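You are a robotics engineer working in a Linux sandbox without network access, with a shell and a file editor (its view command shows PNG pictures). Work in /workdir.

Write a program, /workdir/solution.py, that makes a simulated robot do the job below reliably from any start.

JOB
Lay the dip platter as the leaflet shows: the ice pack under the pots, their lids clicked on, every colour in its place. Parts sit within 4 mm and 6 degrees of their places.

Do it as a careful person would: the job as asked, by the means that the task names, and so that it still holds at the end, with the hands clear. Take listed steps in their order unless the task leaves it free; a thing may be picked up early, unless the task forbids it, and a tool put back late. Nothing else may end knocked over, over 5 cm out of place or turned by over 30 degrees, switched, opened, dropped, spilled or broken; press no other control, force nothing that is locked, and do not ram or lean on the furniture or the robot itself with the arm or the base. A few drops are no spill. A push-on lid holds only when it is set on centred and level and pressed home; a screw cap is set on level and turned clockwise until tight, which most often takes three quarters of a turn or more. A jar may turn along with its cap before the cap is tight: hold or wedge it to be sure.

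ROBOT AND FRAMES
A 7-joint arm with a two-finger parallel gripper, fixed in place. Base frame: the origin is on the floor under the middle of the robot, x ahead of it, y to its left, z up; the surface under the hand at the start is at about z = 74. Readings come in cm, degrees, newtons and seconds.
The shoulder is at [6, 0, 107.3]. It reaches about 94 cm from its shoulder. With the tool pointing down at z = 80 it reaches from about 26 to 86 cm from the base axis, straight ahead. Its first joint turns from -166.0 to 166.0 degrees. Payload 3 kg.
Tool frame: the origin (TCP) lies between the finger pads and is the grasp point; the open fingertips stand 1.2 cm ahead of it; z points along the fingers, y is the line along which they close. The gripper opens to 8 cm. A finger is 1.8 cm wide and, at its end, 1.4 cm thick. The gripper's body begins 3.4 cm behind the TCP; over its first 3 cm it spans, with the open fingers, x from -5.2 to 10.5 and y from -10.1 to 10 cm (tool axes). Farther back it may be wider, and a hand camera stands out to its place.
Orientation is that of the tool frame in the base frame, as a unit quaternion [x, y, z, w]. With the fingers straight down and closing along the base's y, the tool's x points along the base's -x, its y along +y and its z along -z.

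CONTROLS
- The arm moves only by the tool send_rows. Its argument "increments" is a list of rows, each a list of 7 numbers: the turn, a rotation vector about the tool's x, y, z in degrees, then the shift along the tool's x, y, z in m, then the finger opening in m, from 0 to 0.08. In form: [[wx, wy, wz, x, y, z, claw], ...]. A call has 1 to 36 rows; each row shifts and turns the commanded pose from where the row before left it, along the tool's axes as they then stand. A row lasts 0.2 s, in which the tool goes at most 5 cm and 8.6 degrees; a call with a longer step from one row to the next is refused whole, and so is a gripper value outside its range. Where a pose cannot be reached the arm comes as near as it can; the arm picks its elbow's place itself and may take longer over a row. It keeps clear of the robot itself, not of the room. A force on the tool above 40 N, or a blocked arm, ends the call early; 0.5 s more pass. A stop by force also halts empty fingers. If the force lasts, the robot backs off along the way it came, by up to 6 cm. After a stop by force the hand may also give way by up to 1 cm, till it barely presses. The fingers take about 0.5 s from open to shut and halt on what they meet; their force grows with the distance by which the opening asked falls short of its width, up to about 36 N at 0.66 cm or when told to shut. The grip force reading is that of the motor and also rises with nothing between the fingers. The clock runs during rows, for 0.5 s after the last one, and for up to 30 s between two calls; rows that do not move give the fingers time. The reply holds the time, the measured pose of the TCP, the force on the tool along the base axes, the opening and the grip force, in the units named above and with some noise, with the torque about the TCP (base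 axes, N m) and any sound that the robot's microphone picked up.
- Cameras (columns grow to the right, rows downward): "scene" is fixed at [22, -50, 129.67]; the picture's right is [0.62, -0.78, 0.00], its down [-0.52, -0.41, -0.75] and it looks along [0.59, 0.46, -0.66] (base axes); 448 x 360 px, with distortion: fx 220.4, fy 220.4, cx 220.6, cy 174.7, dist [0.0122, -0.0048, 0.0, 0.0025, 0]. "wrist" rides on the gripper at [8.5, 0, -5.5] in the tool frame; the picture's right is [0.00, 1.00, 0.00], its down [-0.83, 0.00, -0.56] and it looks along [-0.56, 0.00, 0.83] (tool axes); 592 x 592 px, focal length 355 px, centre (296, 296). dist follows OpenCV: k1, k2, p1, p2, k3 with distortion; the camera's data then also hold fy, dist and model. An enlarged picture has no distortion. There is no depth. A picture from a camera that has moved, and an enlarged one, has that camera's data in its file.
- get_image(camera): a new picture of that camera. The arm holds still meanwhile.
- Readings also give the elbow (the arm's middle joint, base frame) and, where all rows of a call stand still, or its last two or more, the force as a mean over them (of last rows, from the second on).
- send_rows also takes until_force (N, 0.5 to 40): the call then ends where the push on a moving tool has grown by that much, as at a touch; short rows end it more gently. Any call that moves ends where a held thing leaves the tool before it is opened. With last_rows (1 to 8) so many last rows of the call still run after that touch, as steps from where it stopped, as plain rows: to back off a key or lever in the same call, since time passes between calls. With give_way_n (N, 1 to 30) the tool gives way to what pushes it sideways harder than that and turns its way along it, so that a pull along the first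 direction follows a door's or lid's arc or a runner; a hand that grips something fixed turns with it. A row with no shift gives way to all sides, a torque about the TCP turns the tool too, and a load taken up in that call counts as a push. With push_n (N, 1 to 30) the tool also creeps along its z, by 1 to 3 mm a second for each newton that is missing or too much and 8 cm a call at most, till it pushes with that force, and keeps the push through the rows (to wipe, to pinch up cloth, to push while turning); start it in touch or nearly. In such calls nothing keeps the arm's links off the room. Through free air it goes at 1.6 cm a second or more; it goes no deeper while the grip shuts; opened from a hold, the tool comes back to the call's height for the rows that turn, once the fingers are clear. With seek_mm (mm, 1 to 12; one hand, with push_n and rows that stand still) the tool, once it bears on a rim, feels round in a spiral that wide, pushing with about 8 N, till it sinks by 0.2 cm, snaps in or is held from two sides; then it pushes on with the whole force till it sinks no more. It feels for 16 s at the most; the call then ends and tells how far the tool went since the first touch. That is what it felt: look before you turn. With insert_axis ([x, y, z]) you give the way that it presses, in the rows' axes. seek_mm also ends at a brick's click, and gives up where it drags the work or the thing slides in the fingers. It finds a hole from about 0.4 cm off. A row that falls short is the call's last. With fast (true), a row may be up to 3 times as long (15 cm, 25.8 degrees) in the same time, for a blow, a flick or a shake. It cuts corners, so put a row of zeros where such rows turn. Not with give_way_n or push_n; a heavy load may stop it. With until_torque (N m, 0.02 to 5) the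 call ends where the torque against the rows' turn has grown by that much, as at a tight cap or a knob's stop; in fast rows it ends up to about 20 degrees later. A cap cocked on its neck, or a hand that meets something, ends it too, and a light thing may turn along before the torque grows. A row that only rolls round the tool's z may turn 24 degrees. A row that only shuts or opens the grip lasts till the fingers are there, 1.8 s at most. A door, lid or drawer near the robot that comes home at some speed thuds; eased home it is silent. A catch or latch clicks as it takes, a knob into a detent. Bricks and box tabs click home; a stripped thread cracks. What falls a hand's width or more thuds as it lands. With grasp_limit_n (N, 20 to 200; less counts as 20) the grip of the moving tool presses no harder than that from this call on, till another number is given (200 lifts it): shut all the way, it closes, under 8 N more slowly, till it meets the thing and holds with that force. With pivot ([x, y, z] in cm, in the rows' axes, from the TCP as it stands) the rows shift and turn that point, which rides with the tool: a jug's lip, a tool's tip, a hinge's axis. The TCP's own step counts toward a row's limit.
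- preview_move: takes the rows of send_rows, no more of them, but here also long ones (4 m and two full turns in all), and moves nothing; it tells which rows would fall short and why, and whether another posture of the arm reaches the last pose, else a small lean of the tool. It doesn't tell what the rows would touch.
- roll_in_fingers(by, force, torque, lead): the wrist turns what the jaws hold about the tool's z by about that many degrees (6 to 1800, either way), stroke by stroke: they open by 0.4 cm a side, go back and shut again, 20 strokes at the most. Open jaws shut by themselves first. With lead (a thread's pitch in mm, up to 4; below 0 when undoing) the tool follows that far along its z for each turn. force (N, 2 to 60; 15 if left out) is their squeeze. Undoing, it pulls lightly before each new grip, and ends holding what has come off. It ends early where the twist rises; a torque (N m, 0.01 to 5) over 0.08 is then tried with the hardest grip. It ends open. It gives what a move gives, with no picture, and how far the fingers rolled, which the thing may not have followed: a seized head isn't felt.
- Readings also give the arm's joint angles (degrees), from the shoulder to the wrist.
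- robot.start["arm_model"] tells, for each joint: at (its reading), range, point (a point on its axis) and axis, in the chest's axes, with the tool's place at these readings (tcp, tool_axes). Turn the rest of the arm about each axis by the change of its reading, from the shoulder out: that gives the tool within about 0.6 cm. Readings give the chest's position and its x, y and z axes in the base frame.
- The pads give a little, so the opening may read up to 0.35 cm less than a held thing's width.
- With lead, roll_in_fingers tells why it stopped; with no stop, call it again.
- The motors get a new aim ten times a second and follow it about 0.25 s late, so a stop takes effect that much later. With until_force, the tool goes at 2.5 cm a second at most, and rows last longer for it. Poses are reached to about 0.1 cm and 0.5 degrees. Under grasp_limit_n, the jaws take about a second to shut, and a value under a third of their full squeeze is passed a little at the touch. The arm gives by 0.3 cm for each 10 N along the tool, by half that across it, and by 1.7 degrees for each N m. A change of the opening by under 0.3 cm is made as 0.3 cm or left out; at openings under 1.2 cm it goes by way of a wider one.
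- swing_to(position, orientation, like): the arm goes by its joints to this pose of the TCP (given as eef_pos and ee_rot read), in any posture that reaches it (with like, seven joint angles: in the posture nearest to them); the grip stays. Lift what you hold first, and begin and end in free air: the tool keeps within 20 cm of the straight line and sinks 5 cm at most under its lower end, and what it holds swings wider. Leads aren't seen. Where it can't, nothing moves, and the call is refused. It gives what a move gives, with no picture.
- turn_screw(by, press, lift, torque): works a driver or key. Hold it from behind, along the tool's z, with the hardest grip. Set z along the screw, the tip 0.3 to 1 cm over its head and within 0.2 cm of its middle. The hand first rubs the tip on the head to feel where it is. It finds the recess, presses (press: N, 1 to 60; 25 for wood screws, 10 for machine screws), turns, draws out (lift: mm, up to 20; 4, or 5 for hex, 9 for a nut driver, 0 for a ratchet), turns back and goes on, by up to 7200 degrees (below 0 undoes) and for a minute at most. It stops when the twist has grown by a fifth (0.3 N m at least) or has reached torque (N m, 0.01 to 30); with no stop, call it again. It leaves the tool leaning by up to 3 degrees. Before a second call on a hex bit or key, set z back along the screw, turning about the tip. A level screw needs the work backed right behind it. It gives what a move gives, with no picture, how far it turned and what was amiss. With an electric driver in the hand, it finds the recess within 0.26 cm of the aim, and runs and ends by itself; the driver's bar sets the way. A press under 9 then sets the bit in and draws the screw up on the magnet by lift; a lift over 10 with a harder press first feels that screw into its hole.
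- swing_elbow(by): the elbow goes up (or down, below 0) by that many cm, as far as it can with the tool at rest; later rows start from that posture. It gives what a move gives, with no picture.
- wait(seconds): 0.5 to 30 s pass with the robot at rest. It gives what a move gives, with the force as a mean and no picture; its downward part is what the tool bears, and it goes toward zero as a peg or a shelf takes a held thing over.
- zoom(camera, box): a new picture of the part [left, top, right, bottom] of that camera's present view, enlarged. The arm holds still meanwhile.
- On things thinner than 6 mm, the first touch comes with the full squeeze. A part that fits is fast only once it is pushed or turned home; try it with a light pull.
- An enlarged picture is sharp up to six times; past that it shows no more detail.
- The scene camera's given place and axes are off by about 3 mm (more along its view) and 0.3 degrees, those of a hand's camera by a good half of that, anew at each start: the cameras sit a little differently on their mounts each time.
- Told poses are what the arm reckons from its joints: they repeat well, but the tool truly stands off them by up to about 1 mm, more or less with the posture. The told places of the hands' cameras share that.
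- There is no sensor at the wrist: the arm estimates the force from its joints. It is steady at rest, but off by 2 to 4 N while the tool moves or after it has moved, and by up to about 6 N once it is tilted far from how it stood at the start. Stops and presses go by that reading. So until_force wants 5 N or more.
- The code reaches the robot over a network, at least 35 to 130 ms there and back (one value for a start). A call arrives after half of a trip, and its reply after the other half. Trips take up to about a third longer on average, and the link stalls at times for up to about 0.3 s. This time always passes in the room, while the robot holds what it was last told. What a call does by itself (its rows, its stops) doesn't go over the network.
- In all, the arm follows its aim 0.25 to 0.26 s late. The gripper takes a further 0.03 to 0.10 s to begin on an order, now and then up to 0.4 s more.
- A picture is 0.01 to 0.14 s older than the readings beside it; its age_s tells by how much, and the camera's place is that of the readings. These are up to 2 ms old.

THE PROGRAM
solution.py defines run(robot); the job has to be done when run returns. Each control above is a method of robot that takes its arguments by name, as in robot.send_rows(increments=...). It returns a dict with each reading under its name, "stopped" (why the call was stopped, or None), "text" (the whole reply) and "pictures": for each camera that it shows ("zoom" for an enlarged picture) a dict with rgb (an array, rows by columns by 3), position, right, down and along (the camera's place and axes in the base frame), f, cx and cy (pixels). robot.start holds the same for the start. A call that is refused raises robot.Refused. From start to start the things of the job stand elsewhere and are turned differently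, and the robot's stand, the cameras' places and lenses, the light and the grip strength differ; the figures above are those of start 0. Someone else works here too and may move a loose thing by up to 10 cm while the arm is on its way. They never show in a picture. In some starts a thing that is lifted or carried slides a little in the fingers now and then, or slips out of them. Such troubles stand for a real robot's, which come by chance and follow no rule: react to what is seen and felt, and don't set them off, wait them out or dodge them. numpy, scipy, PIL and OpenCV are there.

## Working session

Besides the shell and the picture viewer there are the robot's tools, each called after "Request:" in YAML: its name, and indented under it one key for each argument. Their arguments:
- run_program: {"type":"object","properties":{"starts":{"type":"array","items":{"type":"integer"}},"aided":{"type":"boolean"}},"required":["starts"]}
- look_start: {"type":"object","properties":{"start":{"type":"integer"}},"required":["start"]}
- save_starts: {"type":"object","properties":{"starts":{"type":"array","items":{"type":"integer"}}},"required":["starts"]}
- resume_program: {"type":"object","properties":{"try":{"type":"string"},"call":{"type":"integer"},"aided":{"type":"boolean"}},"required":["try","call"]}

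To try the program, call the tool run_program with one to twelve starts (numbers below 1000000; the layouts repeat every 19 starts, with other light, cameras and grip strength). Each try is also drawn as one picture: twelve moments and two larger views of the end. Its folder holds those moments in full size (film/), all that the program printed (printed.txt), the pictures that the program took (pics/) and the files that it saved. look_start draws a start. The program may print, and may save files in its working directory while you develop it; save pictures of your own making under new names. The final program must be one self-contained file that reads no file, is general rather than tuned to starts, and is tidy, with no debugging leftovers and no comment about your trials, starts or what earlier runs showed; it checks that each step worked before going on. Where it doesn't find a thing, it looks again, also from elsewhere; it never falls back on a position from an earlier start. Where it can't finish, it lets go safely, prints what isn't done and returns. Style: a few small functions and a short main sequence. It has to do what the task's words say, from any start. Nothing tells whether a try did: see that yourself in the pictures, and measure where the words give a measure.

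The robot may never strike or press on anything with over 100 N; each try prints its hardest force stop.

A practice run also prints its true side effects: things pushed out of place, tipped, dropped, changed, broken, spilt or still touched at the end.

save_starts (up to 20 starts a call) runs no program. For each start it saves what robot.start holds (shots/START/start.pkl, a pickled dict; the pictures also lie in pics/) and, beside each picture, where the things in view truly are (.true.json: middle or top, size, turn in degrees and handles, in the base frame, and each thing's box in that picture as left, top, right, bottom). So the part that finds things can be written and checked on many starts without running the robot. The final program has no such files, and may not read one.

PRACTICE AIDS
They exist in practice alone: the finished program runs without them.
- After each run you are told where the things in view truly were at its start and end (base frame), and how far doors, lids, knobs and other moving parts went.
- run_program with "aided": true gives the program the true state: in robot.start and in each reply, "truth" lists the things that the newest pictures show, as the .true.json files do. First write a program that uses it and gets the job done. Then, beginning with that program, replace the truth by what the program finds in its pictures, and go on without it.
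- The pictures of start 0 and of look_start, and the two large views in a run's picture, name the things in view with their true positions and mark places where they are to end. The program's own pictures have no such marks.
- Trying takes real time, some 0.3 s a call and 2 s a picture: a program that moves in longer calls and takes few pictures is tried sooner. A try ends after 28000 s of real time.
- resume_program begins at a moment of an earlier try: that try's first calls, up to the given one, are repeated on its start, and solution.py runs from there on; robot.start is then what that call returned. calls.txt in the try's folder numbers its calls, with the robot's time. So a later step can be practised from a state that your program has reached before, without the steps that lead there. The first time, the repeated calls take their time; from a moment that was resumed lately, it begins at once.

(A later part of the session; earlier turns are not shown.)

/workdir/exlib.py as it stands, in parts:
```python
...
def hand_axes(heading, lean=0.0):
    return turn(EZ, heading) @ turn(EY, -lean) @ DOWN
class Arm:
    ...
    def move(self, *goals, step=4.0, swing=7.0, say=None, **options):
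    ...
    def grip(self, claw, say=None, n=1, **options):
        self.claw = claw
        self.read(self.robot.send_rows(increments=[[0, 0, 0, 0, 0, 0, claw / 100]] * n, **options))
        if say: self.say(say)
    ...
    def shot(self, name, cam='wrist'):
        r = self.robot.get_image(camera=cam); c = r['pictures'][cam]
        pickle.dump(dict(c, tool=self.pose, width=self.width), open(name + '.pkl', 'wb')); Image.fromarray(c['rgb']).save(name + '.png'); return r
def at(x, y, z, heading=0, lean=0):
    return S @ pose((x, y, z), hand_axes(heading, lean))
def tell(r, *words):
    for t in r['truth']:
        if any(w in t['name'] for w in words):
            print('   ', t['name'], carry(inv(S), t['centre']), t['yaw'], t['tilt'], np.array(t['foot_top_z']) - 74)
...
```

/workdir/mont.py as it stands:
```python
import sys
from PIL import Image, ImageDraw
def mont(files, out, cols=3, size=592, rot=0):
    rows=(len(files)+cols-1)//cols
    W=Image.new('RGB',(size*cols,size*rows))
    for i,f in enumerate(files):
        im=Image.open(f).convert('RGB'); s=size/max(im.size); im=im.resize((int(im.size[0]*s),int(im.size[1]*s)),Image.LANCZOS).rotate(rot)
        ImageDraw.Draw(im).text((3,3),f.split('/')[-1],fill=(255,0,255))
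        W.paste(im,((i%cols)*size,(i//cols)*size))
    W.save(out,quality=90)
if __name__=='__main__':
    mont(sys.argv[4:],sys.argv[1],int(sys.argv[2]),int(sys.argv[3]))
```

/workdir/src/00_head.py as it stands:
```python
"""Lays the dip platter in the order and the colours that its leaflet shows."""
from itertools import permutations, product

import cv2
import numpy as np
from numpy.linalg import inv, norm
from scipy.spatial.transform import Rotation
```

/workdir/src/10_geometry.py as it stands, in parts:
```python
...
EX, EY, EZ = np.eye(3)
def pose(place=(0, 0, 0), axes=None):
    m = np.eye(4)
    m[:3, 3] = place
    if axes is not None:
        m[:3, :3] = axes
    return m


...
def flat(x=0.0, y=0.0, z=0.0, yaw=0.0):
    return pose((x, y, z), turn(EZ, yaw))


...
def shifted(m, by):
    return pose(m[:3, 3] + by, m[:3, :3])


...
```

View /workdir/view/m.png

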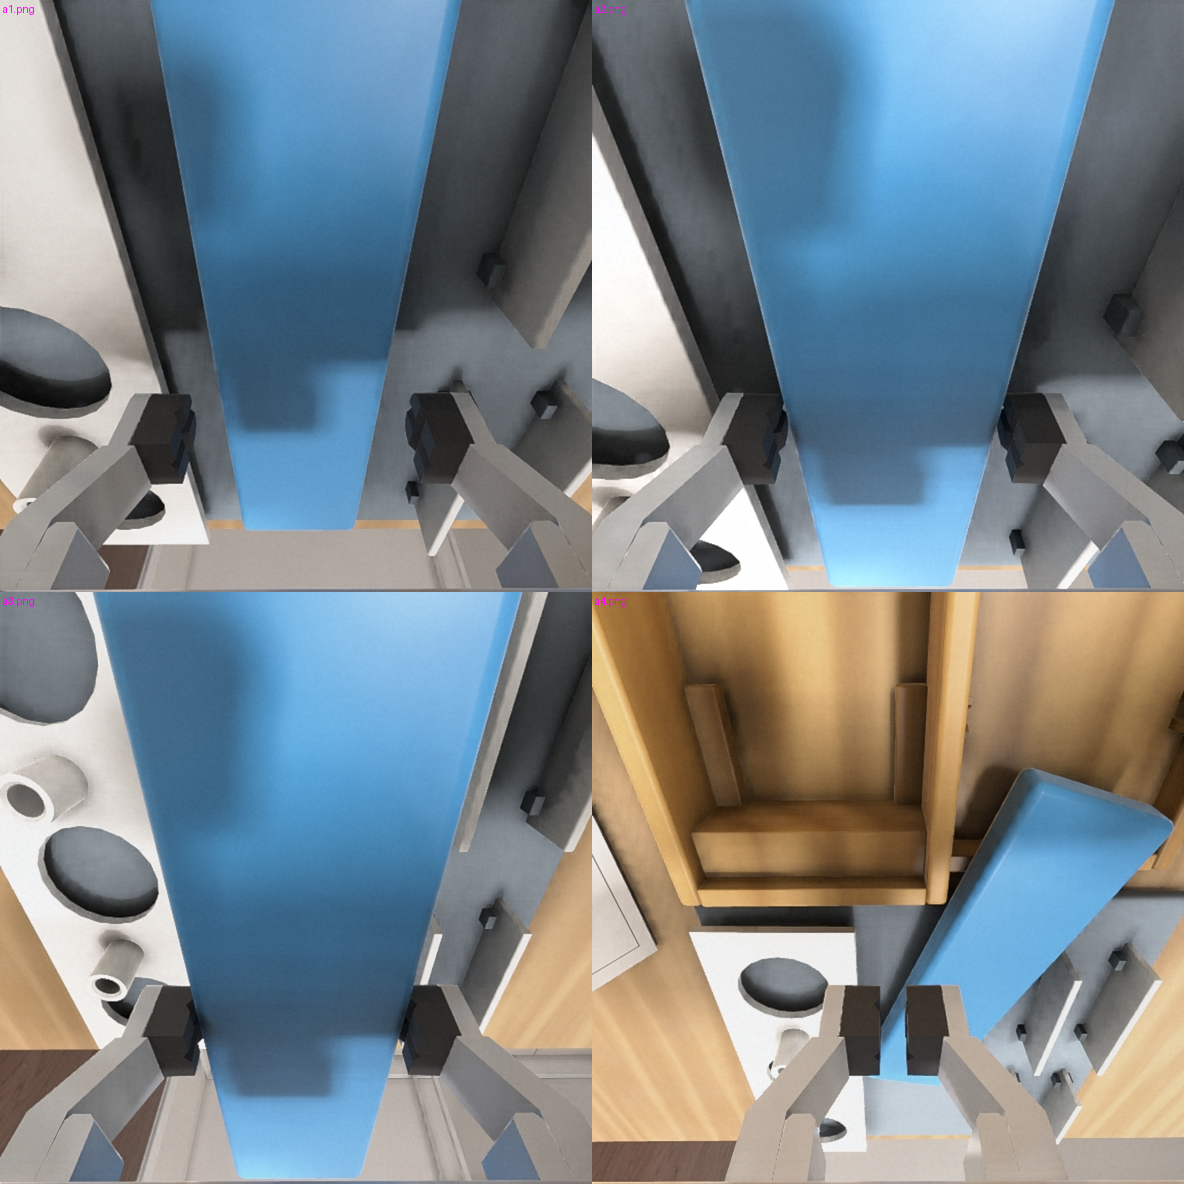

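```bash
cd /workdir && cat > ex1.py <<'E'
def run(robot):
    a = Arm(robot)
    a.move(at(-1.4, 30.5, 14, 90)); a.grip(6.2)
    a.move(at(-1.4, 30.5, 5, 90))
    a.move(at(-1.4, 30.5, 2.3, 90), step=0.4, until_force=6, say='down')
    a.grip(0, 'shut')
    a.move(at(-1.4, 30.5, 10, 90), step=1.5, say='up'); tell(a.shot('a3'), 'ice', 'holder')
    if not a.move(at(4.7, 0, 10, 90), at(4.7, 0, 7.2, 90), step=3, say='over'): return
    tell(a.shot('a4'), 'ice', 'platter')
    a.move(at(4.7, 0, 2.3, 90), step=0.25, until_force=6, say='in')
    a.grip(0, 'still', n=3)
    tell(a.shot('a5'), 'ice', 'platter')
    a.move(shifted(a.aim, 0.5 * EZ), say='up .5')
    a.grip(5.9, 'open'); a.grip(5.9, 'open', n=3); tell(a.shot('a6'), 'ice', 'platter')
    a.move(at(4.7, 0, 14, 90), step=1, say='out'); tell(a.shot('a7'), 'ice', 'platter')
E
cat src/00_head.py src/10_geometry.py exlib.py ex1.py > solution.py
```

```text
(no output)
```

Request:
run_program:
  starts: [0]
  aided: true

```text
start 0: the program ran to its end; ended at 24 s after 18 calls; force stops 0; side effects: none; picture: runs/009_start0/film.png
truly, at the start (base frame, cm): bamboo platter middle [67.8, 5.5, 76.4], turned -90.0 degrees; ice pack middle [66.7, 36.0, 75.7], turned -90.0 degrees; pot holder middle [75.5, 36.0, 77.2], turned -90.0 degrees; blue dip pot middle [75.9, -15.0, 77.4], turned -90.0 degrees; green dip pot middle [75.9, -22.5, 77.4], turned -90.0 degrees; red dip pot middle [79.5, -29.1, 77.4], turned 175.0 degrees; dip spoon middle [76.1, -36.5, 80.4], turned -90.0 degrees; dip spoon middle [68.6, -36.5, 80.4], turned -90.0 degrees; white divider middle [60.5, 42.5, 76.2], turned -90.0 degrees; white divider middle [60.5, 29.5, 76.2], turned -90.0 degrees; white divider middle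 [56.5, 42.5, 76.2], turned -90.0 degrees; white divider middle [56.5, 29.5, 76.2], turned -90.0 degrees; carrot bundle middle [58.7, -25.0, 76.5], turned -90.0 degrees; cucumber bundle middle [46.6, -31.8, 75.7], turned 118.0 degrees; red pepper bundle middle [58.7, -19.5, 76.5], turned -90.0 degrees; white radish bundle middle [58.7, -14.0, 76.5], turned -90.0 degrees
truly, at the end (base frame, cm): bamboo platter middle [67.8, 5.5, 76.4], turned -90.0 degrees; ice pack middle [72.7, 5.6, 75.7], turned -90.0 degrees; pot holder middle [75.5, 36.0, 77.2], turned -90.0 degrees; blue dip pot middle [75.9, -15.0, 77.4], turned -90.0 degrees; green dip pot middle [75.9, -22.5, 77.4], turned -90.0 degrees; red dip pot middle [79.5, -29.1, 77.4], turned 175.0 degrees; dip spoon middle [76.1, -36.5, 80.4], turned -90.0 degrees; dip spoon middle [68.6, -36.5, 80.4], turned -90.0 degrees; white divider middle [60.5, 42.5, 76.2], turned -90.0 degrees; white divider middle [60.5, 29.5, 76.2], turned -90.0 degrees; white divider middle [56.5, 42.5, 76.2], turned -90.0 degrees; white divider middle [56.5, 29.5, 76.2], turned -90.0 degrees; carrot bundle middle [58.7, -25.0, 76.5], turned -90.0 degrees; cucumber bundle middle [46.6, -31.8, 75.7], turned 118.0 degrees; red pepper bundle middle [58.7, -19.5, 76.5], turned -90.0 degrees; white radish bundle middle [58.7, -14.0, 76.5], turned -90.0 degrees
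down [-1.41 30.48  2.28] w 6.20 g 0.2 F [ 0.2 -0.9  0.6] t 7.4   
shut [-1.41 30.48  2.28] w 5.59 g 36.2 F [-1.1 -0.9  2.8] t 8.9   
up [-1.41 30.47  9.96] w 5.59 g 35.4 F [ 1.6 -2.  -3.7] t 10.7   
    ice pack [-1.4 30.5  9.4] -90.0 0 [ 8.4 10.3]
    pot holder [ 7.4 30.5  3.2] -90.0 0 [1.8 4.6]
over [ 4.7  -0.02  7.23] w 5.59 g 35.9 F [-0.3  0.1 -2.4] t 14.1   
    bamboo platter [-0.3  0.   2.4] -90.0 0 [0.  4.8]
    ice pack [4.6 0.1 6.6] -90.0 0 [5.7 7.5]
in [4.64 0.01 6.02] w 5.59 g 36.2 F [ 0.6 -0.8 -2.3] t 16.6 stopped in row 7: the force on the tool changed by as much as was asked; the commanded pose now lies on the row's line, as far along as the tool got  
still [4.65 0.01 6.03] w 5.59 g 35.4 F [ 1.3 -0.5 -3.2] t 17.9   
    bamboo platter [-0.3  0.   2.4] -90.0 0 [0.  4.8]
    ice pack [4.6 0.1 5.4] -90.0 0 [4.5 6.3]
up .5 [4.65 0.01 6.46] w 5.59 g 35.8 F [-0.5 -0.7 -2.6] t 19.1   
open [4.65 0.01 6.47] w 5.87 g 0.0 F [ 0.3 -0.7 -0.4] t 20.4   
open [4.65 0.   6.47] w 5.87 g 0.2 F [ 0.3 -0.7 -0.4] t 21.6   
    bamboo platter [-0.3  0.   2.4] -90.0 0 [0.  4.8]
    ice pack [4.6 0.1 1.7] -90.0 0 [0.8 2.6]
out [ 4.69  0.   13.99] w 5.87 g 0.2 F [ 1.1 -0.4 -0.9] t 24.1   
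    bamboo platter [-0.3  0.   2.4] -90.0 0 [0.  4.8]
    ice pack [4.6 0.1 1.7] -90.0 0 [0.8 2.6]
```

```bash
cd /workdir && cat > ex2.py <<'E'
P = flat(67.8, 5.53, 74, 0.25)
def on(x, y, z, heading=0, lean=0):
    return P @ pose((x, y, z), hand_axes(heading, lean))
def run(robot):
    a = Arm(robot, 5.9)
    a.claw = 3.5
    a.move(at(7.4, 26.1, 14, 90), at(7.4, 26.1, 7, 90))
    a.move(at(7.4, 26.1, 3.7, 90), step=0.4, until_force=6, say='down')
    a.grip(0, 'shut')
    a.move(at(7.4, 26.1, 9, 90), step=1.5, say='up'); tell(a.shot('b1'), 'holder')
    if not a.move(on(5, -4.4, 9, 90), on(5, -4.4, 7.4, 90), step=3, say='over'): return
    tell(a.shot('b2'), 'holder', 'platter')
    a.move(on(5, -4.4, 5.4, 90), step=0.25, until_force=6, say='in')
    a.grip(0, 'still', n=3)
    tell(a.shot('b3'), 'holder', 'platter')
    a.grip(3.5, 'open')
    a.move(on(5, -4.4, 14, 90), step=2, say='out'); tell(a.shot('b4'), 'holder', 'platter')
    a.claw = 6.5
    a.move(at(7.8, -20.5, 14, 0), at(7.8, -20.5, 9, 0)); a.shot('b5')
    a.move(at(7.8, -20.5, 5.3, 0), step=0.4, until_force=6, say='down')
    a.grip(0, 'shut')
    a.move(at(7.8, -20.5, 13, 0), step=1.5, say='up'); tell(a.shot('b6'), 'blue')
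    if not a.move(on(5, 0, 13, 60), on(5, 0, 10.5, 60), step=3, say='over'): return
    tell(a.shot('b7'), 'blue', 'holder')
    a.move(on(5, 0, 6.5, 60), step=0.25, until_force=6, say='in')
    a.grip(0, 'still', n=3)
    tell(a.shot('b8'), 'blue', 'holder')
    a.grip(5.6, 'open')
    a.move(on(5, 0, 14, 60), step=2, say='out'); tell(a.shot('b9'), 'blue', 'holder')
    a.claw = 7
    a.move(at(-0.5, -20.5, 14, 90), at(-0.5, -20.5, 7, 90)); a.shot('c1')
    a.move(at(-0.5, -20.5, 2.15, 90), step=0.4, until_force=6, say='down')
    a.grip(0, 'shut')
    a.move(at(-0.5, -20.5, 12, 90), step=1.5, say='up'); tell(a.shot('c2'), 'lid')
    if not a.move(on(5, 0, 12, 90), on(5, 0, 10, 90), step=3, say='over'): return
    tell(a.shot('c3'), 'lid')
    a.move(on(5, 0, 7, 90), step=0.2, until_force=6, say='touch')
    a.grip(0, 'still', n=3); tell(a.shot('c4'), 'lid')
    for i in range(8):
        a.move(shifted(a.aim, -0.15 * EZ), say='press')
        if a.force[2] > 28: break
    print(a.reply['text']); tell(a.shot('c5'), 'lid', 'blue')
    a.move(shifted(a.aim, 0.5 * EZ), say='ease')
    a.grip(7, 'open')
    a.move(on(5, 0, 14, 90), step=2, say='out'); tell(a.shot('c6'), 'lid', 'blue')
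E
cat src/00_head.py src/10_geometry.py exlib.py ex2.py > solution.py
```

```text
(no output)
```

Request:
resume_program:
  try: "009_start0"
  call: 17
  aided: true

```text
start 0: the program ran to its end; ended at 90 s after 51 calls; force stops 0; side effects: none; picture: runs/010_start0/film.png
truly, at the start (base frame, cm): bamboo platter middle [67.8, 5.5, 76.4], turned -90.0 degrees; ice pack middle [66.7, 36.0, 75.7], turned -90.0 degrees; pot holder middle [75.5, 36.0, 77.2], turned -90.0 degrees; blue dip pot middle [75.9, -15.0, 77.4], turned -90.0 degrees; green dip pot middle [75.9, -22.5, 77.4], turned -90.0 degrees; red dip pot middle [79.5, -29.1, 77.4], turned 175.0 degrees; dip spoon middle [76.1, -36.5, 80.4], turned -90.0 degrees; dip spoon middle [68.6, -36.5, 80.4], turned -90.0 degrees; white divider middle [60.5, 42.5, 76.2], turned -90.0 degrees; white divider middle [60.5, 29.5, 76.2], turned -90.0 degrees; white divider middle [56.5, 42.5, 76.2], turned -90.0 degrees; white divider middle [56.5, 29.5, 76.2], turned -90.0 degrees; carrot bundle middle [58.7, -25.0, 76.5], turned -90.0 degrees; cucumber bundle middle [46.6, -31.8, 75.7], turned 118.0 degrees; red pepper bundle middle [58.7, -19.5, 76.5], turned -90.0 degrees; white radish bundle middle [58.7, -14.0, 76.5], turned -90.0 degrees
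truly, at the end (base frame, cm): bamboo platter middle [67.8, 5.5, 76.4], turned -90.0 degrees; ice pack middle [72.8, 5.6, 75.7], turned -90.0 degrees; pot holder middle [72.9, 5.5, 79.4], turned -90.0 degrees; blue dip pot middle [72.8, 5.6, 79.2], turned -30.0 degrees; green dip pot middle [75.9, -22.5, 77.4], turned -90.0 degrees; red dip pot middle [79.5, -29.1, 77.4], turned 175.0 degrees; dip spoon middle [76.1, -36.5, 80.4], turned -90.0 degrees; dip spoon middle [68.6, -36.5, 80.4], turned -90.0 degrees; white divider middle [60.5, 42.5, 76.2], turned -90.0 degrees; white divider middle [60.5, 29.5, 76.2], turned -90.0 degrees; white divider middle [56.5, 42.5, 76.2], turned -90.0 degrees; white divider middle [56.5, 29.5, 76.2], turned -90.0 degrees; carrot bundle middle [58.7, -25.0, 76.5], turned -90.0 degrees; cucumber bundle middle [46.6, -31.8, 75.7], turned 118.0 degrees; red pepper bundle middle [58.7, -19.5, 76.6], turned -90.0 degrees; white radish bundle middle [58.6, -14.0, 76.5], turned -90.0 degrees
 t 59.4 stopped in row 17: the force on the tool changed by as much as was asked; the commanded pose now lies on the row's line, as far along as the tool got  
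still [4.6  0.06 7.09] w 4.80 g 36.0 F [ 0.  -0.4  0.2] t 60.6   
    pot holder [4.8 0.  5.4] -90.0 0 [4.  6.8]
    blue dip pot [4.6 0.1 5.2] -30.0 0 [2.6 7.8]
open [4.6  0.06 7.09] w 5.61 g 0.1 F [-0.1 -0.5  0.1] t 61.9   
out [ 4.7   0.06 13.99] w 5.61 g 0.0 F [ 0.5 -1.3 -1.2] t 63.3   
    pot holder [4.8 0.  5.4] -90.0 0 [4.  6.8]
    blue dip pot [4.6 0.1 5.2] -30.0 0 [2.6 7.8]
down [ -0.39 -20.45   3.06] w 7.00 g 0.1 F [ 1.6 -0.1  1.3] t 69.6 stopped in row 13: the force on the tool changed by as much as was asked; the commanded pose now lies on the row's line, as far along as the tool got  
shut [ -0.49 -20.49   3.05] w 5.39 g 35.6 F [ 0.7 -1.1 -0.6] t 71.1   
up [ -0.6  -20.58  11.98] w 5.39 g 35.5 F [ 0.9 -0.2 -0.6] t 72.9   
over [ 4.61  0.07 10.11] w 5.39 g 35.5 F [ 1.2 -0.1 -1.1] t 75.8   
touch [4.59 0.08 9.36] w 5.39 g 35.9 F [-0.2 -0.7  0.6] t 77.8 stopped in row 6: the force on the tool changed by as much as was asked; the commanded pose now lies on the row's line, as far along as the tool got  
still [4.59 0.07 9.36] w 5.39 g 35.9 F [-0.1 -0.7  0.6] t 79.0   
press [4.58 0.05 9.35] w 5.39 g 35.5 F [ 0.2 -1.8  2.7] t 80.1   
press [4.62 0.05 9.34] w 5.39 g 35.8 F [-0.4 -1.7  5.3] t 81.0   
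press [4.62 0.05 9.34] w 5.39 g 35.9 F [ 0.  -0.9  6.8] t 81.8   
press [4.63 0.05 9.33] w 5.39 g 36.1 F [-1.1 -0.9 10.3] t 82.5   
press [4.64 0.05 9.33] w 5.39 g 36.1 F [-1.9 -0.9 12.2] t 83.4   
press [4.72 0.05 9.32] w 5.39 g 36.1 F [-3.4 -1.2 15.8] t 84.2   
press [4.75 0.05 9.29] w 5.39 g 36.1 F [-3.9 -0.8 17. ] t 85.0   
press [4.77 0.06 9.27] w 5.39 g 35.9 F [-3.  -1.2 18.9] t 85.8   
clock: 85.8
eef_pos: [72.87, 5.56, 83.27]
ee_rot: [0.708, -0.706, 0.0, -0.004]
wrist_force: [-3.0, -1.2, 18.9]
moment: [0.01, 0.04, -0.05]
width: 5.39
finger_force: 35.9
joint angles: [-8.1, 39.9, 14.3, 98.7, -13.1, 42.7, -77.6]
elbow: [32.4, -1.7, 126.4]
joints allow a turn about the tool's z of: [230.0, -150.0]
chest position: [-0.05, -0.01, 107.3]
chest axes: [[1.0, 0.0, 0.0006], [0.0, 1.0, 0.0], [-0.0006, 0.0, 1.0]]
    blue dip pot [4.7 0.1 5.2] -30.0 0 [2.6 7.8]
ease [4.74 0.06 9.31] w 5.39 g 36.1 F [ 0.5 -0.5 11.5] t 86.9   
open [4.7  0.06 9.24] w 6.97 g 0.0 F [ 0.3  0.1 -0.5] t 88.3   
out [ 4.67  0.03 13.92] w 6.97 g 0.1 F [ 0.  -1.5 -1.1] t 89.5   
    blue dip pot [4.7 0.1 5.2] -30.0 0 [2.6 7.8]
```

```bash
cd /workdir && head -32 runs/010_start0/printed.txt | cut -c1-150 && cat runs/010_start0/calls.txt | tr '\n' ';' && python3 mont.py view/m.png 4 450 runs/010_start0/{b1,b2,b4,b5,b6,b7,b9,c1,c2,c3,c5,c6}.png
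```

```text
down [ 7.37 26.13  3.67] w 3.48 g 0.1 F [-0.2 -0.2  0.1] t 29.1   
shut [ 7.37 26.13  3.68] w 1.80 g 36.6 F [ 0.1 -0.4  0.9] t 30.1   
up [ 7.32 26.1   9.  ] w 1.80 g 36.2 F [ 1.1  0.1 -2. ] t 31.5   
    pot holder [ 7.3 30.5  8.6] -90.0 0 [ 7.1 10. ]
over [ 4.84 -4.39  7.38] w 1.80 g 36.1 F [ 1.2 -0.3  0.4] t 34.9   
    bamboo platter [-0.3  0.   2.4] -90.0 0 [0.  4.8]
    pot holder [4.8 0.  6.9] -90.0 0 [5.5 8.4]
in [ 4.86 -4.39  5.86] w 1.80 g 35.9 F [ 1.4 -1.   0.2] t 37.8 stopped in row 9: the force on the tool changed by as much as was asked; the commanded 
still [ 4.86 -4.39  5.86] w 1.80 g 36.3 F [ 0.8 -1.   0.1] t 39.0   
    bamboo platter [-0.3  0.   2.4] -90.0 0 [0.  4.8]
    pot holder [4.8 0.  5.4] -90.0 0 [4.  6.8]
open [ 4.83 -4.36  5.85] w 3.50 g 0.2 F [-0.1  0.2 -0.7] t 40.4   
out [ 4.61 -4.35 13.95] w 3.50 g 0.0 F [ 0.3 -0.7 -1.9] t 42.0   
    bamboo platter [-0.3  0.   2.4] -90.0 0 [0.  4.8]
    pot holder [4.8 0.  5.4] -90.0 0 [4.  6.8]
down [  7.76 -20.49   5.31] w 6.49 g 0.1 F [ 0.4 -0.5 -1.7] t 48.9   
shut [  7.76 -20.48   5.32] w 4.80 g 36.0 F [ 0.3 -0.7 -1.2] t 50.4   
up [  7.73 -20.45  12.96] w 4.80 g 36.0 F [ 0.4 -0.5 -2.2] t 52.2   
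    blue dip pot [  7.8 -20.5  11. ] -90.0 0 [ 8.4 13.6]
over [ 4.66  0.11 10.47] w 4.80 g 35.9 F [ 1.  -0.7 -2.2] t 55.1   
    pot holder [4.8 0.  5.4] -90.0 0 [4.  6.8]
    blue dip pot [4.6 0.2 8.6] -30.0 0 [ 5.9 11.2]
in [4.6  0.06 7.09] w 4.80 g 35.6 F [-0.1 -0.4  0.4] t 59.4 stopped in row 17: the force on the tool changed by as much as was asked; the commanded po
still [4.6  0.06 7.09] w 4.80 g 36.0 F [ 0.  -0.4  0.2] t 60.6   
    pot holder [4.8 0.  5.4] -90.0 0 [4.  6.8]
    blue dip pot [4.6 0.1 5.2] -30.0 0 [2.6 7.8]
open [4.6  0.06 7.09] w 5.61 g 0.1 F [-0.1 -0.5  0.1] t 61.9   
out [ 4.7   0.06 13.99] w 5.61 g 0.0 F [ 0.5 -1.3 -1.2] t 63.3   
    pot holder [4.8 0.  5.4] -90.0 0 [4.  6.8]
    blue dip pot [4.6 0.1 5.2] -30.0 0 [2.6 7.8]
down [ -0.39 -20.45   3.06] w 7.00 g 0.1 F [ 1.6 -0.1  1.3] t 69.6 stopped in row 13: the force on the tool changed by as much as was asked; the comma
shut [ -0.49 -20.49   3.05] w 5.39 g 35.6 F [ 0.7 -1.1 -0.6] t 71.1   
1 3.2 s send_rows;2 4.2 s send_rows;3 5.4 s send_rows;4 7.4 s send_rows;5 8.9 s send_rows;6 10.7 s send_rows;7 10.8 s get_image;8 14.1 s send_rows;9 14.2 s get_image;10 16.6 s send_rows;11 17.9 s send_rows;12 17.9 s get_image;13 19.1 s send_rows;14 20.4 s send_rows;15 21.6 s send_rows;16 21.7 s get_image;17 24.1 s send_rows;18 26.7 s send_rows;19 29.1 s send_rows;20 30.1 s send_rows;21 31.5 s send_rows;22 31.6 s get_image;23 34.9 s send_rows;24 35.0 s get_image;25 37.8 s send_rows;26 39.0 s send_rows;27 39.1 s get_image;28 40.4 s send_rows;29 42.0 s send_rows;30 42.1 s get_image;31 46.0 s send_rows;32 46.1 s get_image;33 48.9 s send_rows;34 50.4 s send_rows;35 52.2 s send_rows;36 52.3 s get_image;37 55.1 s send_rows;38 55.2 s get_image;39 59.4 s send_rows;40 60.6 s send_rows;41 60.7 s get_image;42 61.9 s send_rows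;43 63.3 s send_rows;44 63.4 s get_image;45 66.0 s send_rows;46 66.1 s get_image;47 69.6 s send_rows;48 71.1 s send_rows;49 72.9 s send_rows;50 73.0 s get_image;51 75.8 s send_rows;52 75.9 s get_image;53 77.8 s send_rows;54 79.0 s send_rows;55 79.1 s get_image;56 80.1 s send_rows;57 81.0 s send_rows;58 81.8 s send_rows;59 82.5 s send_rows;60 83.4 s send_rows;61 84.2 s send_rows;62 85.0 s send_rows;63 85.8 s send_rows;64 85.9 s get_image;65 86.9 s send_rows;66 88.3 s send_rows;67 89.5 s send_rows;68 89.6 s get_image;
```

View /workdir/view/m.png

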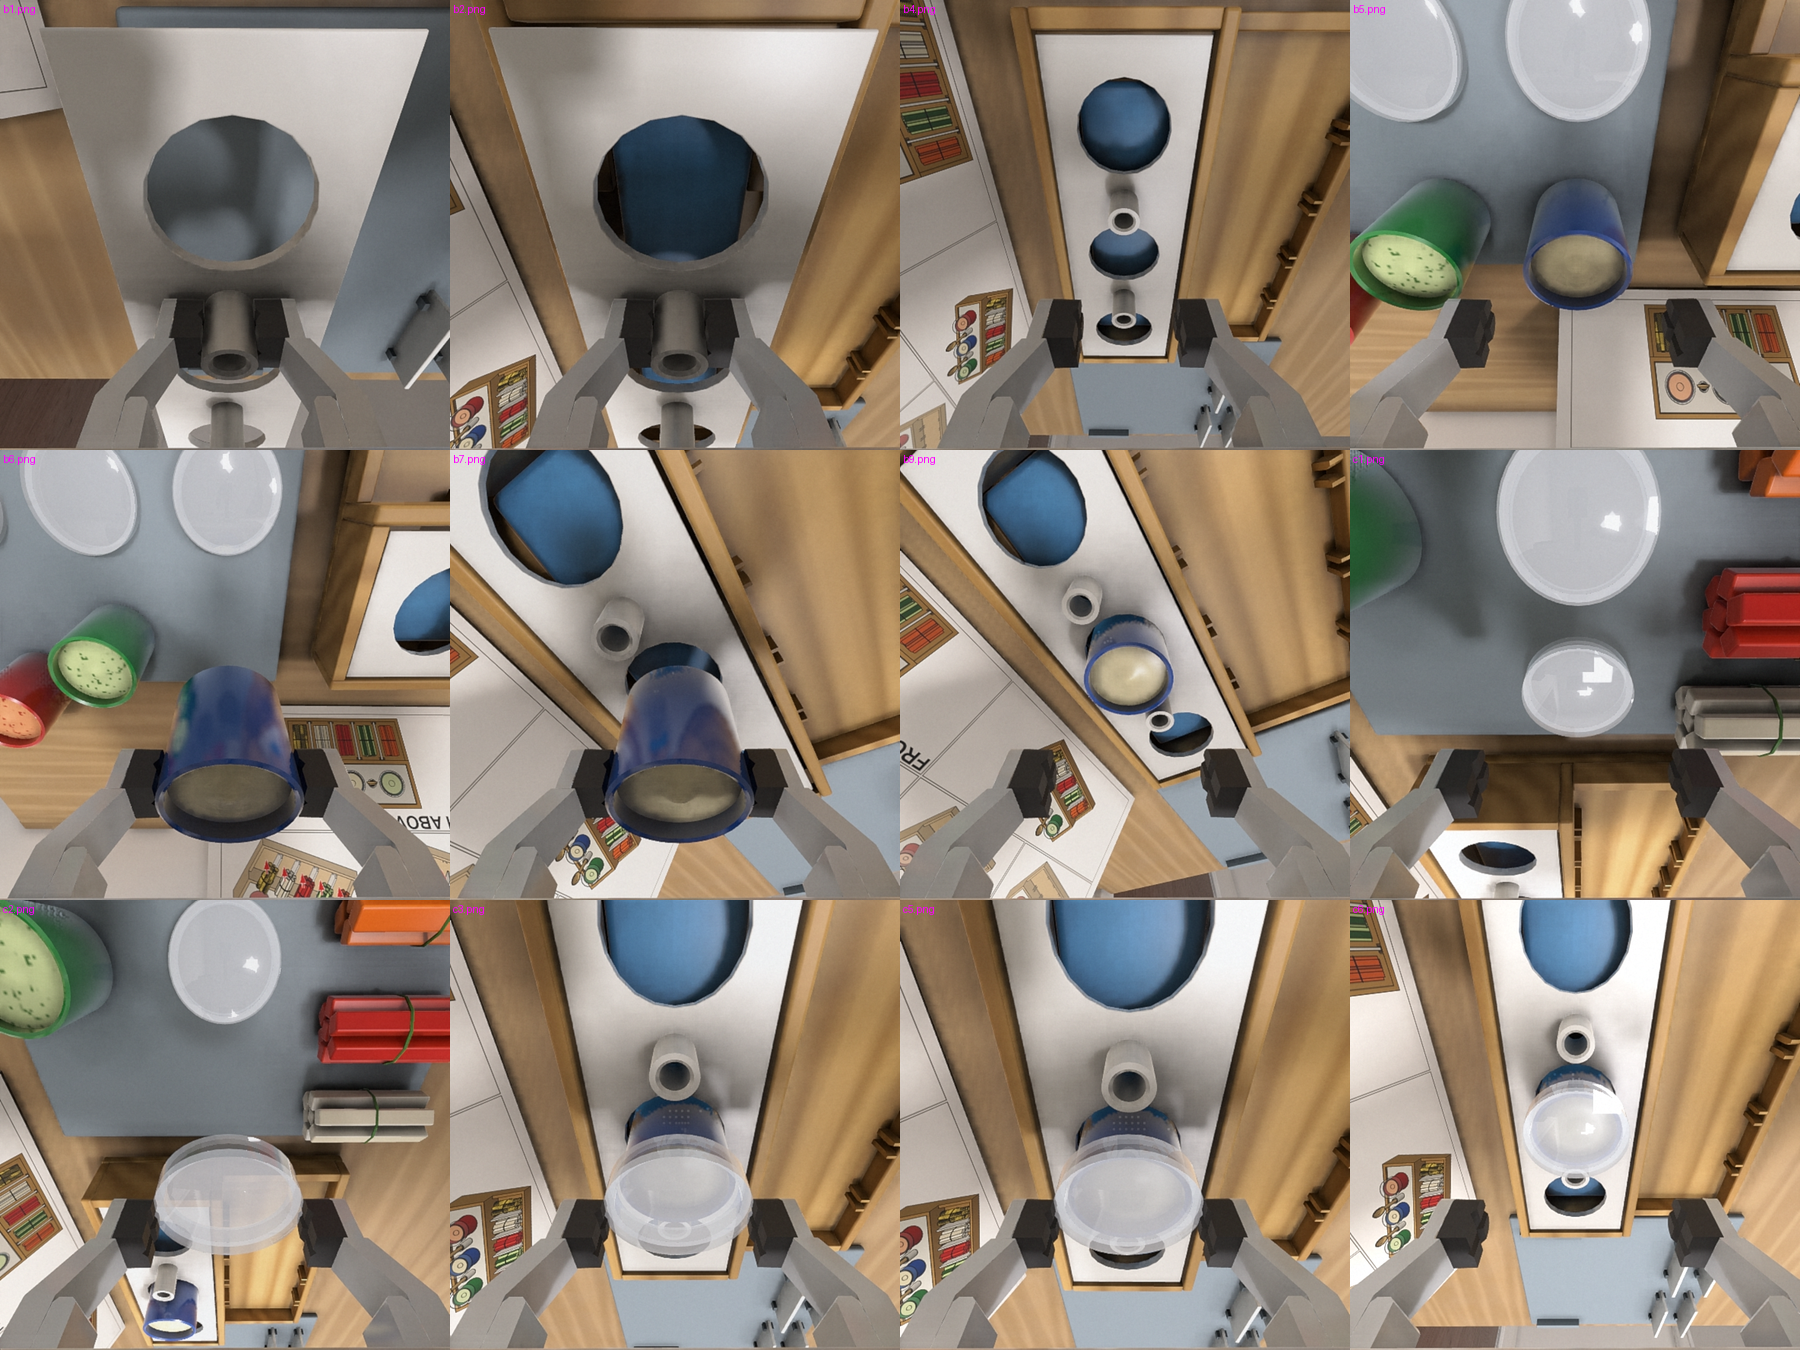

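```bash
cd /workdir && cat > ex3.py <<'E'
P = flat(67.8, 5.53, 74, 0.25)
def on(x, y, z, heading=0, lean=0):
    return P @ pose((x, y, z), hand_axes(heading, lean))
def run(robot):
    a = Arm(robot, 7)
    a.grip(1.0)
    a.move(on(5, 0, 10.5, 90))
    a.move(on(5, 0, 8, 90), step=0.2, until_force=6, say='touch')
    a.grip(1, 'still', n=3)
    for i in range(12):
        a.move(shifted(a.aim, -0.2 * EZ), say='press')
        if a.force[2] > 30: break
    print(list(a.reply))
    a.move(on(5, 0, 14, 90), step=1, say='out'); tell(a.shot('c6'), 'lid', 'blue')
    a.claw = 3
    a.move(at(0.5, -42, 18, 0), at(0.5, -42, 14, 0))
    a.move(at(0.5, -42, 18, -90), at(0.5, -42, 14, -90)); a.shot('d1')
    a.move(at(0.5, -42, 10.2, -90), step=0.4, until_force=6, say='down')
    a.grip(0, 'shut')
    a.move(at(0.5, -42, 19, -90), step=1.5, say='up'); tell(a.shot('d2'), 'spoon')
    if not a.move(on(5, -4.4, 19, -90), on(5, -4.4, 17, -90), step=3, say='over'): return
    tell(a.shot('d3'), 'spoon')
    a.move(on(5, -4.4, 11.5, -90), step=0.25, until_force=6, say='in'); tell(a.shot('d4'), 'spoon')
    a.grip(3, 'open')
    a.move(on(5, -4.4, 19, -90), step=2, say='out'); tell(a.shot('d5'), 'spoon')
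E
cat src/00_head.py src/10_geometry.py exlib.py ex3.py > solution.py
```

```text
(no output)
```

Request:
resume_program:
  try: "010_start0"
  call: 67
  aided: true

```text
start 0: the program ran to its end; ended at 131 s after 30 calls; force stops 0; side effects: none; picture: runs/011_start0/film.png
truly, at the start (base frame, cm): bamboo platter middle [67.8, 5.5, 76.4], turned -90.0 degrees; ice pack middle [66.7, 36.0, 75.7], turned -90.0 degrees; pot holder middle [75.5, 36.0, 77.2], turned -90.0 degrees; blue dip pot middle [75.9, -15.0, 77.4], turned -90.0 degrees; green dip pot middle [75.9, -22.5, 77.4], turned -90.0 degrees; red dip pot middle [79.5, -29.1, 77.4], turned 175.0 degrees; dip spoon middle [76.1, -36.5, 80.4], turned -90.0 degrees; dip spoon middle [68.6, -36.5, 80.4], turned -90.0 degrees; white divider middle [60.5, 42.5, 76.2], turned -90.0 degrees; white divider middle [60.5, 29.5, 76.2], turned -90.0 degrees; white divider middle [56.5, 42.5, 76.2], turned -90.0 degrees; white divider middle [56.5, 29.5, 76.2], turned -90.0 degrees; carrot bundle middle [58.7, -25.0, 76.5], turned -90.0 degrees; cucumber bundle middle [46.6, -31.8, 75.7], turned 118.0 degrees; red pepper bundle middle [58.7, -19.5, 76.5], turned -90.0 degrees; white radish bundle middle [58.7, -14.0, 76.5], turned -90.0 degrees
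truly, at the end (base frame, cm): bamboo platter middle [67.8, 5.5, 76.4], turned -90.0 degrees; ice pack middle [72.9, 5.6, 75.7], turned -90.0 degrees; pot holder middle [72.9, 5.6, 79.4], turned -90.0 degrees; blue dip pot middle [73.0, 5.6, 79.2], turned -30.0 degrees; green dip pot middle [75.9, -22.5, 77.4], turned -90.0 degrees; red dip pot middle [79.5, -29.1, 77.4], turned 175.0 degrees; dip spoon middle [76.1, -36.5, 80.4], turned -90.0 degrees; dip spoon middle [72.8, 1.2, 82.2], turned -90.0 degrees; white divider middle [60.5, 42.5, 76.2], turned -90.0 degrees; white divider middle [60.5, 29.5, 76.2], turned -90.0 degrees; white divider middle [56.5, 42.5, 76.2], turned -90.0 degrees; white divider middle [56.5, 29.5, 76.2], turned -90.0 degrees; carrot bundle middle [58.7, -25.0, 76.5], turned -90.0 degrees; cucumber bundle middle [46.6, -31.8, 75.7], turned 118.0 degrees; red pepper bundle middle [58.7, -19.5, 76.6], turned -90.0 degrees; white radish bundle middle [58.6, -14.0, 76.6], turned -90.0 degrees
touch [4.69 0.   9.72] w 0.97 g 0.2 F [-0.2 -0.3  0. ] t 93.8 stopped in row 7: the force on the tool changed by as much as was asked; the commanded pose now lies on the row's line, as far along as the tool got  
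still [4.69 0.   9.72] w 0.97 g 0.1 F [-0.2 -0.4 -0.5] t 95.0   
press [4.7  0.   9.72] w 0.97 g 0.0 F [-1.1 -0.4  2.7] t 95.8   
press [4.74 0.   9.71] w 0.97 g 0.4 F [-1.9 -0.7  6. ] t 96.6   
press [4.83 0.01 9.69] w 0.97 g 0.0 F [-2.8 -1.2  9.5] t 97.4   
press [4.83 0.02 9.68] w 0.97 g 0.4 F [-2.1 -1.  12.2] t 98.2   
press [4.86 0.03 9.67] w 0.97 g 0.6 F [-3.1 -1.3 15.7] t 99.0   
press [4.87 0.01 9.57] w 0.97 g 0.4 F [-3.8 -1.9 19. ] t 99.8   
press [4.9  0.02 9.56] w 0.97 g 0.4 F [-4.9 -1.9 22.5] t 100.6   
press [4.92 0.02 9.56] w 0.97 g 0.2 F [-4.6 -1.1 25.6] t 101.5   
press [4.95 0.02 9.57] w 0.97 g 0.6 F [-5.8 -1.2 29. ] t 102.2   
press [4.99 0.02 9.56] w 0.97 g 0.0 F [-7.4 -1.4 32.4] t 103.1   
['stopped', 'text', 'clock', 'eef_pos', 'ee_rot', 'wrist_force', 'moment', 'width', 'finger_force', 'joint angles', 'elbow', "joints allow a turn about the tool's z of", 'chest position', 'chest axes', 'truth', 'pictures']
out [ 4.68  0.08 13.99] w 0.97 g 0.0 F [ 0.3 -1.1 -1.4] t 105.1   
    blue dip pot [4.9 0.1 5.2] -30.0 0 [2.6 7.8]
down [  0.46 -41.94  10.22] w 2.97 g 0.2 F [-0.3 -1.7 -0.1] t 115.3   
shut [  0.46 -41.93  10.21] w 0.70 g 36.0 F [ 0.1 -1.  -0.7] t 116.3   
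up [  0.46 -41.94  19.06] w 0.70 g 36.1 F [ 1.3 -1.6 -0.6] t 118.1   
    dip spoon [  8.  -42.    6.4] -90.0 0 [ 0.8 12. ]
    dip spoon [  0.5 -42.   15.3] -90.0 0 [ 9.7 20.9]
over [ 4.68 -4.22 17.06] w 0.70 g 36.5 F [ 0.4 -0.6 -0.8] t 121.9   
    dip spoon [  8.  -42.    6.4] -90.0 0 [ 0.8 12. ]
    dip spoon [ 4.7 -4.3 13.3] -90.0 1 [ 7.7 18.9]
in [ 4.77 -4.24 12.  ] w 0.70 g 35.8 F [-0.3  0.1  0.3] t 127.8 stopped in row 23: the force on the tool changed by as much as was asked; the commanded pose now lies on the row's line, as far along as the tool got  
    dip spoon [  8.  -42.    6.4] -90.0 0 [ 0.8 12. ]
    dip spoon [ 4.7 -4.3  8.2] -90.0 0 [ 2.6 13.8]
open [ 4.77 -4.24 11.99] w 2.99 g 0.0 F [-0.2  0.1 -0.2] t 129.1   
out [ 4.65 -4.38 19.03] w 2.99 g 0.0 F [ 0.3 -0.3 -1.3] t 130.5   
    dip spoon [  8.  -42.    6.4] -90.0 0 [ 0.8 12. ]
    dip spoon [ 4.7 -4.3  8.2] -90.0 0 [ 2.6 13.8]
```

```bash
cd /workdir && grep -ho '"name": "[^"]*"' -r shots | sort | uniq -c; grep -ho '{"name": "[^"]*lid[^}]*}' -r shots | head -3; python3 mont.py view/m.png 3 592 runs/011_start0/{c6,d1,d2,d3,d4,d5}.png
```

```text
      6 "name": "baby corn bundle"
     38 "name": "bamboo platter"
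     38 "name": "blue dip pot"
     38 "name": "carrot bundle"
     14 "name": "clear pot lid"
     38 "name": "cucumber bundle"
     76 "name": "dip spoon"
     38 "name": "green dip pot"
     38 "name": "ice pack"
     38 "name": "pot holder"
     38 "name": "red dip pot"
     38 "name": "red pepper bundle"
    132 "name": "white divider"
     38 "name": "white radish bundle"
{"name": "clear pot lid", "centre": [67.6, -10.0, 75.5], "size": [5.6, 5.6, 1.4], "yaw": -90.0, "tilt": 0, "foot_top_z": [74.8, 76.1], "box": [485, 367, 531, 401]}
{"name": "clear pot lid", "centre": [67.6, -17.5, 75.5], "size": [5.6, 5.6, 1.4], "yaw": -90.0, "tilt": 0, "foot_top_z": [74.8, 76.1], "box": [433, 367, 477, 394]}
{"name": "clear pot lid", "centre": [67.6, -25.0, 75.5], "size": [5.6, 5.6, 1.4], "yaw": -90.0, "tilt": 0, "foot_top_z": [74.8, 76.1], "box": [380, 367, 423, 401]}
```

View /workdir/view/m.png

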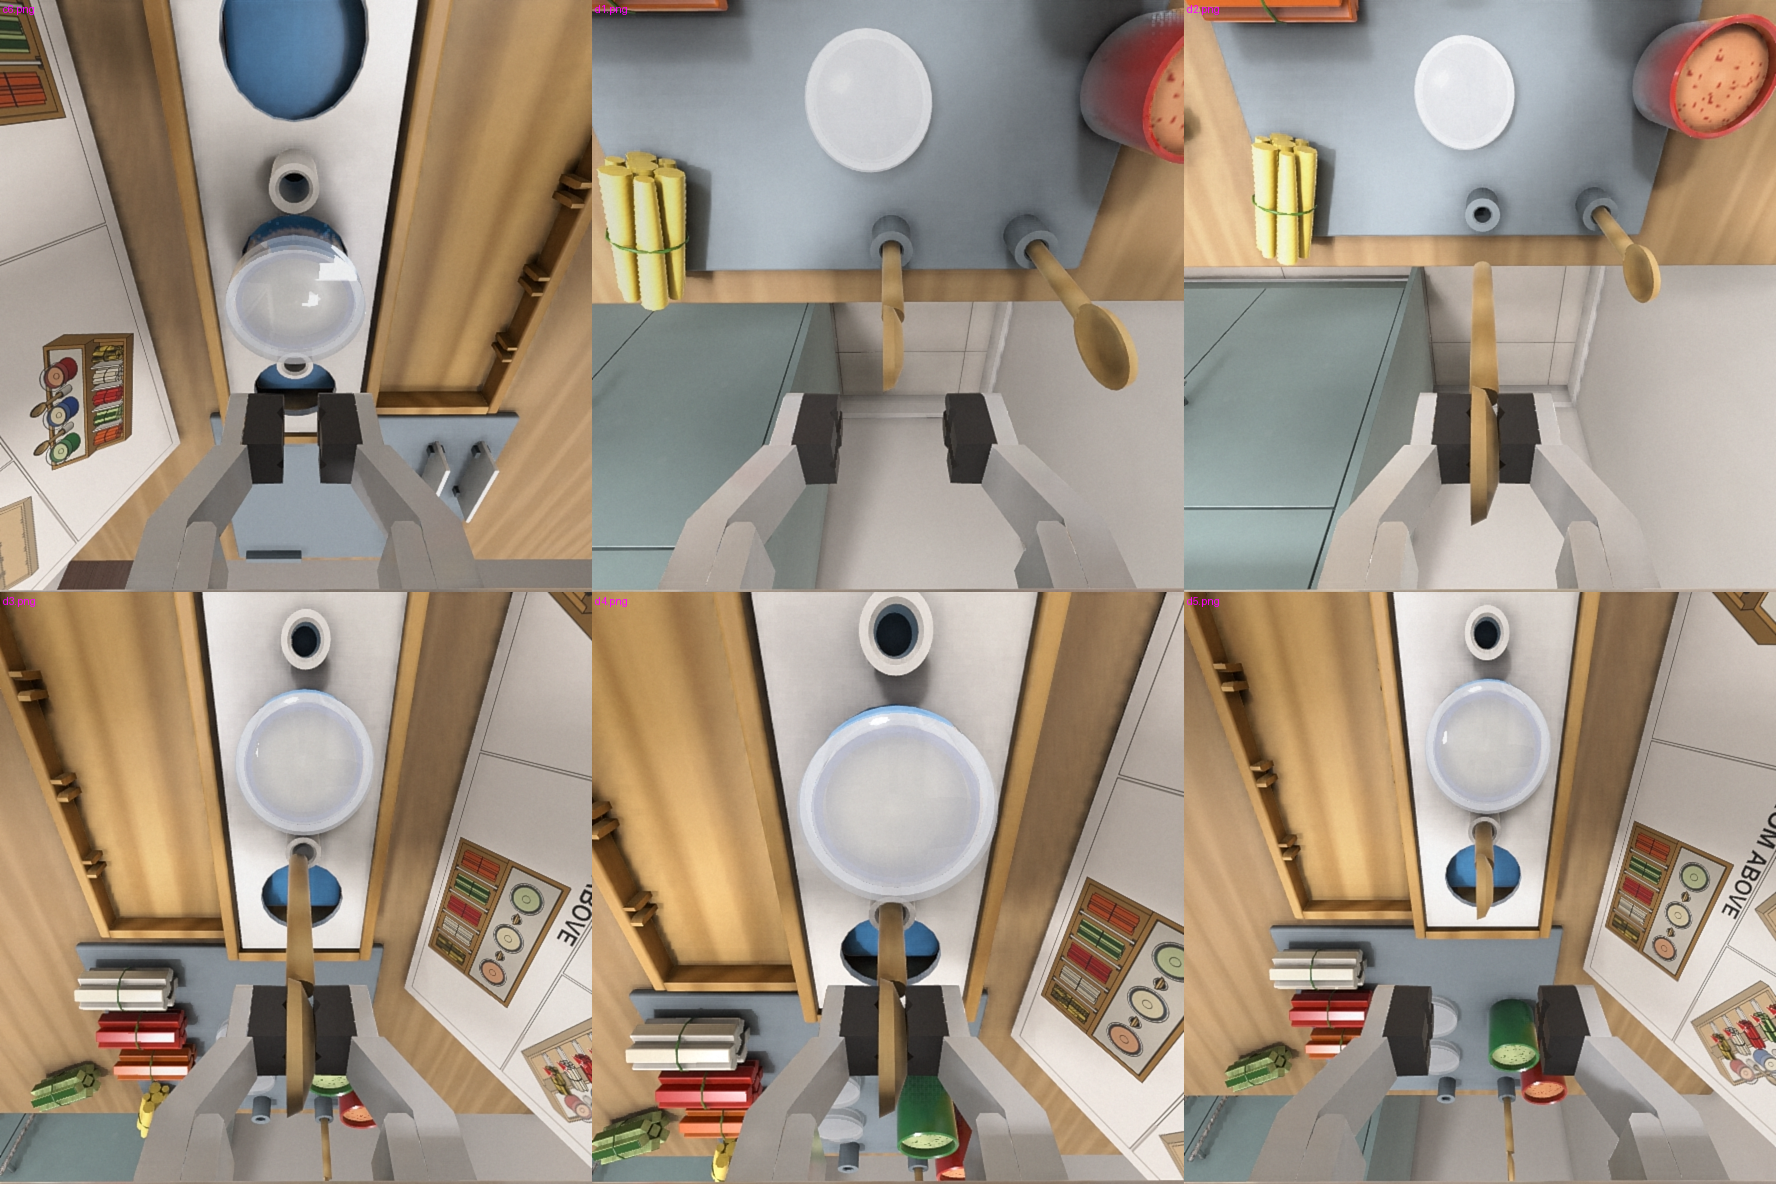

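```bash
cd /workdir && cat > ex4.py <<'E'
P = flat(67.8, 5.53, 74, 0.25)
def on(x, y, z, heading=0, lean=0):
    return P @ pose((x, y, z), hand_axes(heading, lean))
KNOWN = ('clock','eef_pos','ee_rot','wrist_force','moment','width','finger_force','joint','elbow','chest','mean')
def extra(a): print('  extra:', [l for l in a.reply['text'].split('\n') if not l.startswith(KNOWN)])
def lids(a):
    r = a.robot.zoom(camera='wrist', box=[200,200,400,400]); print([t['name'] for t in r['truth']]); tell(r, 'lid', 'blue')
def tug(a):
    a.claw = 7
    a.move(on(5, 0, 11, 90)); a.grip(7); a.move(on(5, 0, 8.4, 90), step=1); a.grip(0, 'shut')
    a.move(on(5, 0, 9.4, 90), step=0.3, say='tug'); extra(a); lids(a)
    a.move(on(5, 0, 8.2, 90), step=0.3, until_force=5, say='back'); a.grip(7); a.move(on(5, 0, 12, 90))
def run(robot):
    a = Arm(robot, 7)
    lids(a); tug(a); lids(a)
    a.grip(1.0)
    a.move(on(5, 0, 10.5, 90))
    a.move(on(5, 0, 8, 90), step=0.2, until_force=6, say='touch')
    for i in range(7):
        a.move(shifted(a.aim, -0.3 * EZ), say='press'); extra(a)
        if a.force[2] > 27: break
    a.move(on(5, 0, 14, 90), step=1, say='out'); lids(a); tug(a); lids(a)
E
cat src/00_head.py src/10_geometry.py exlib.py ex4.py > solution.py
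```

```text
(no output)
```

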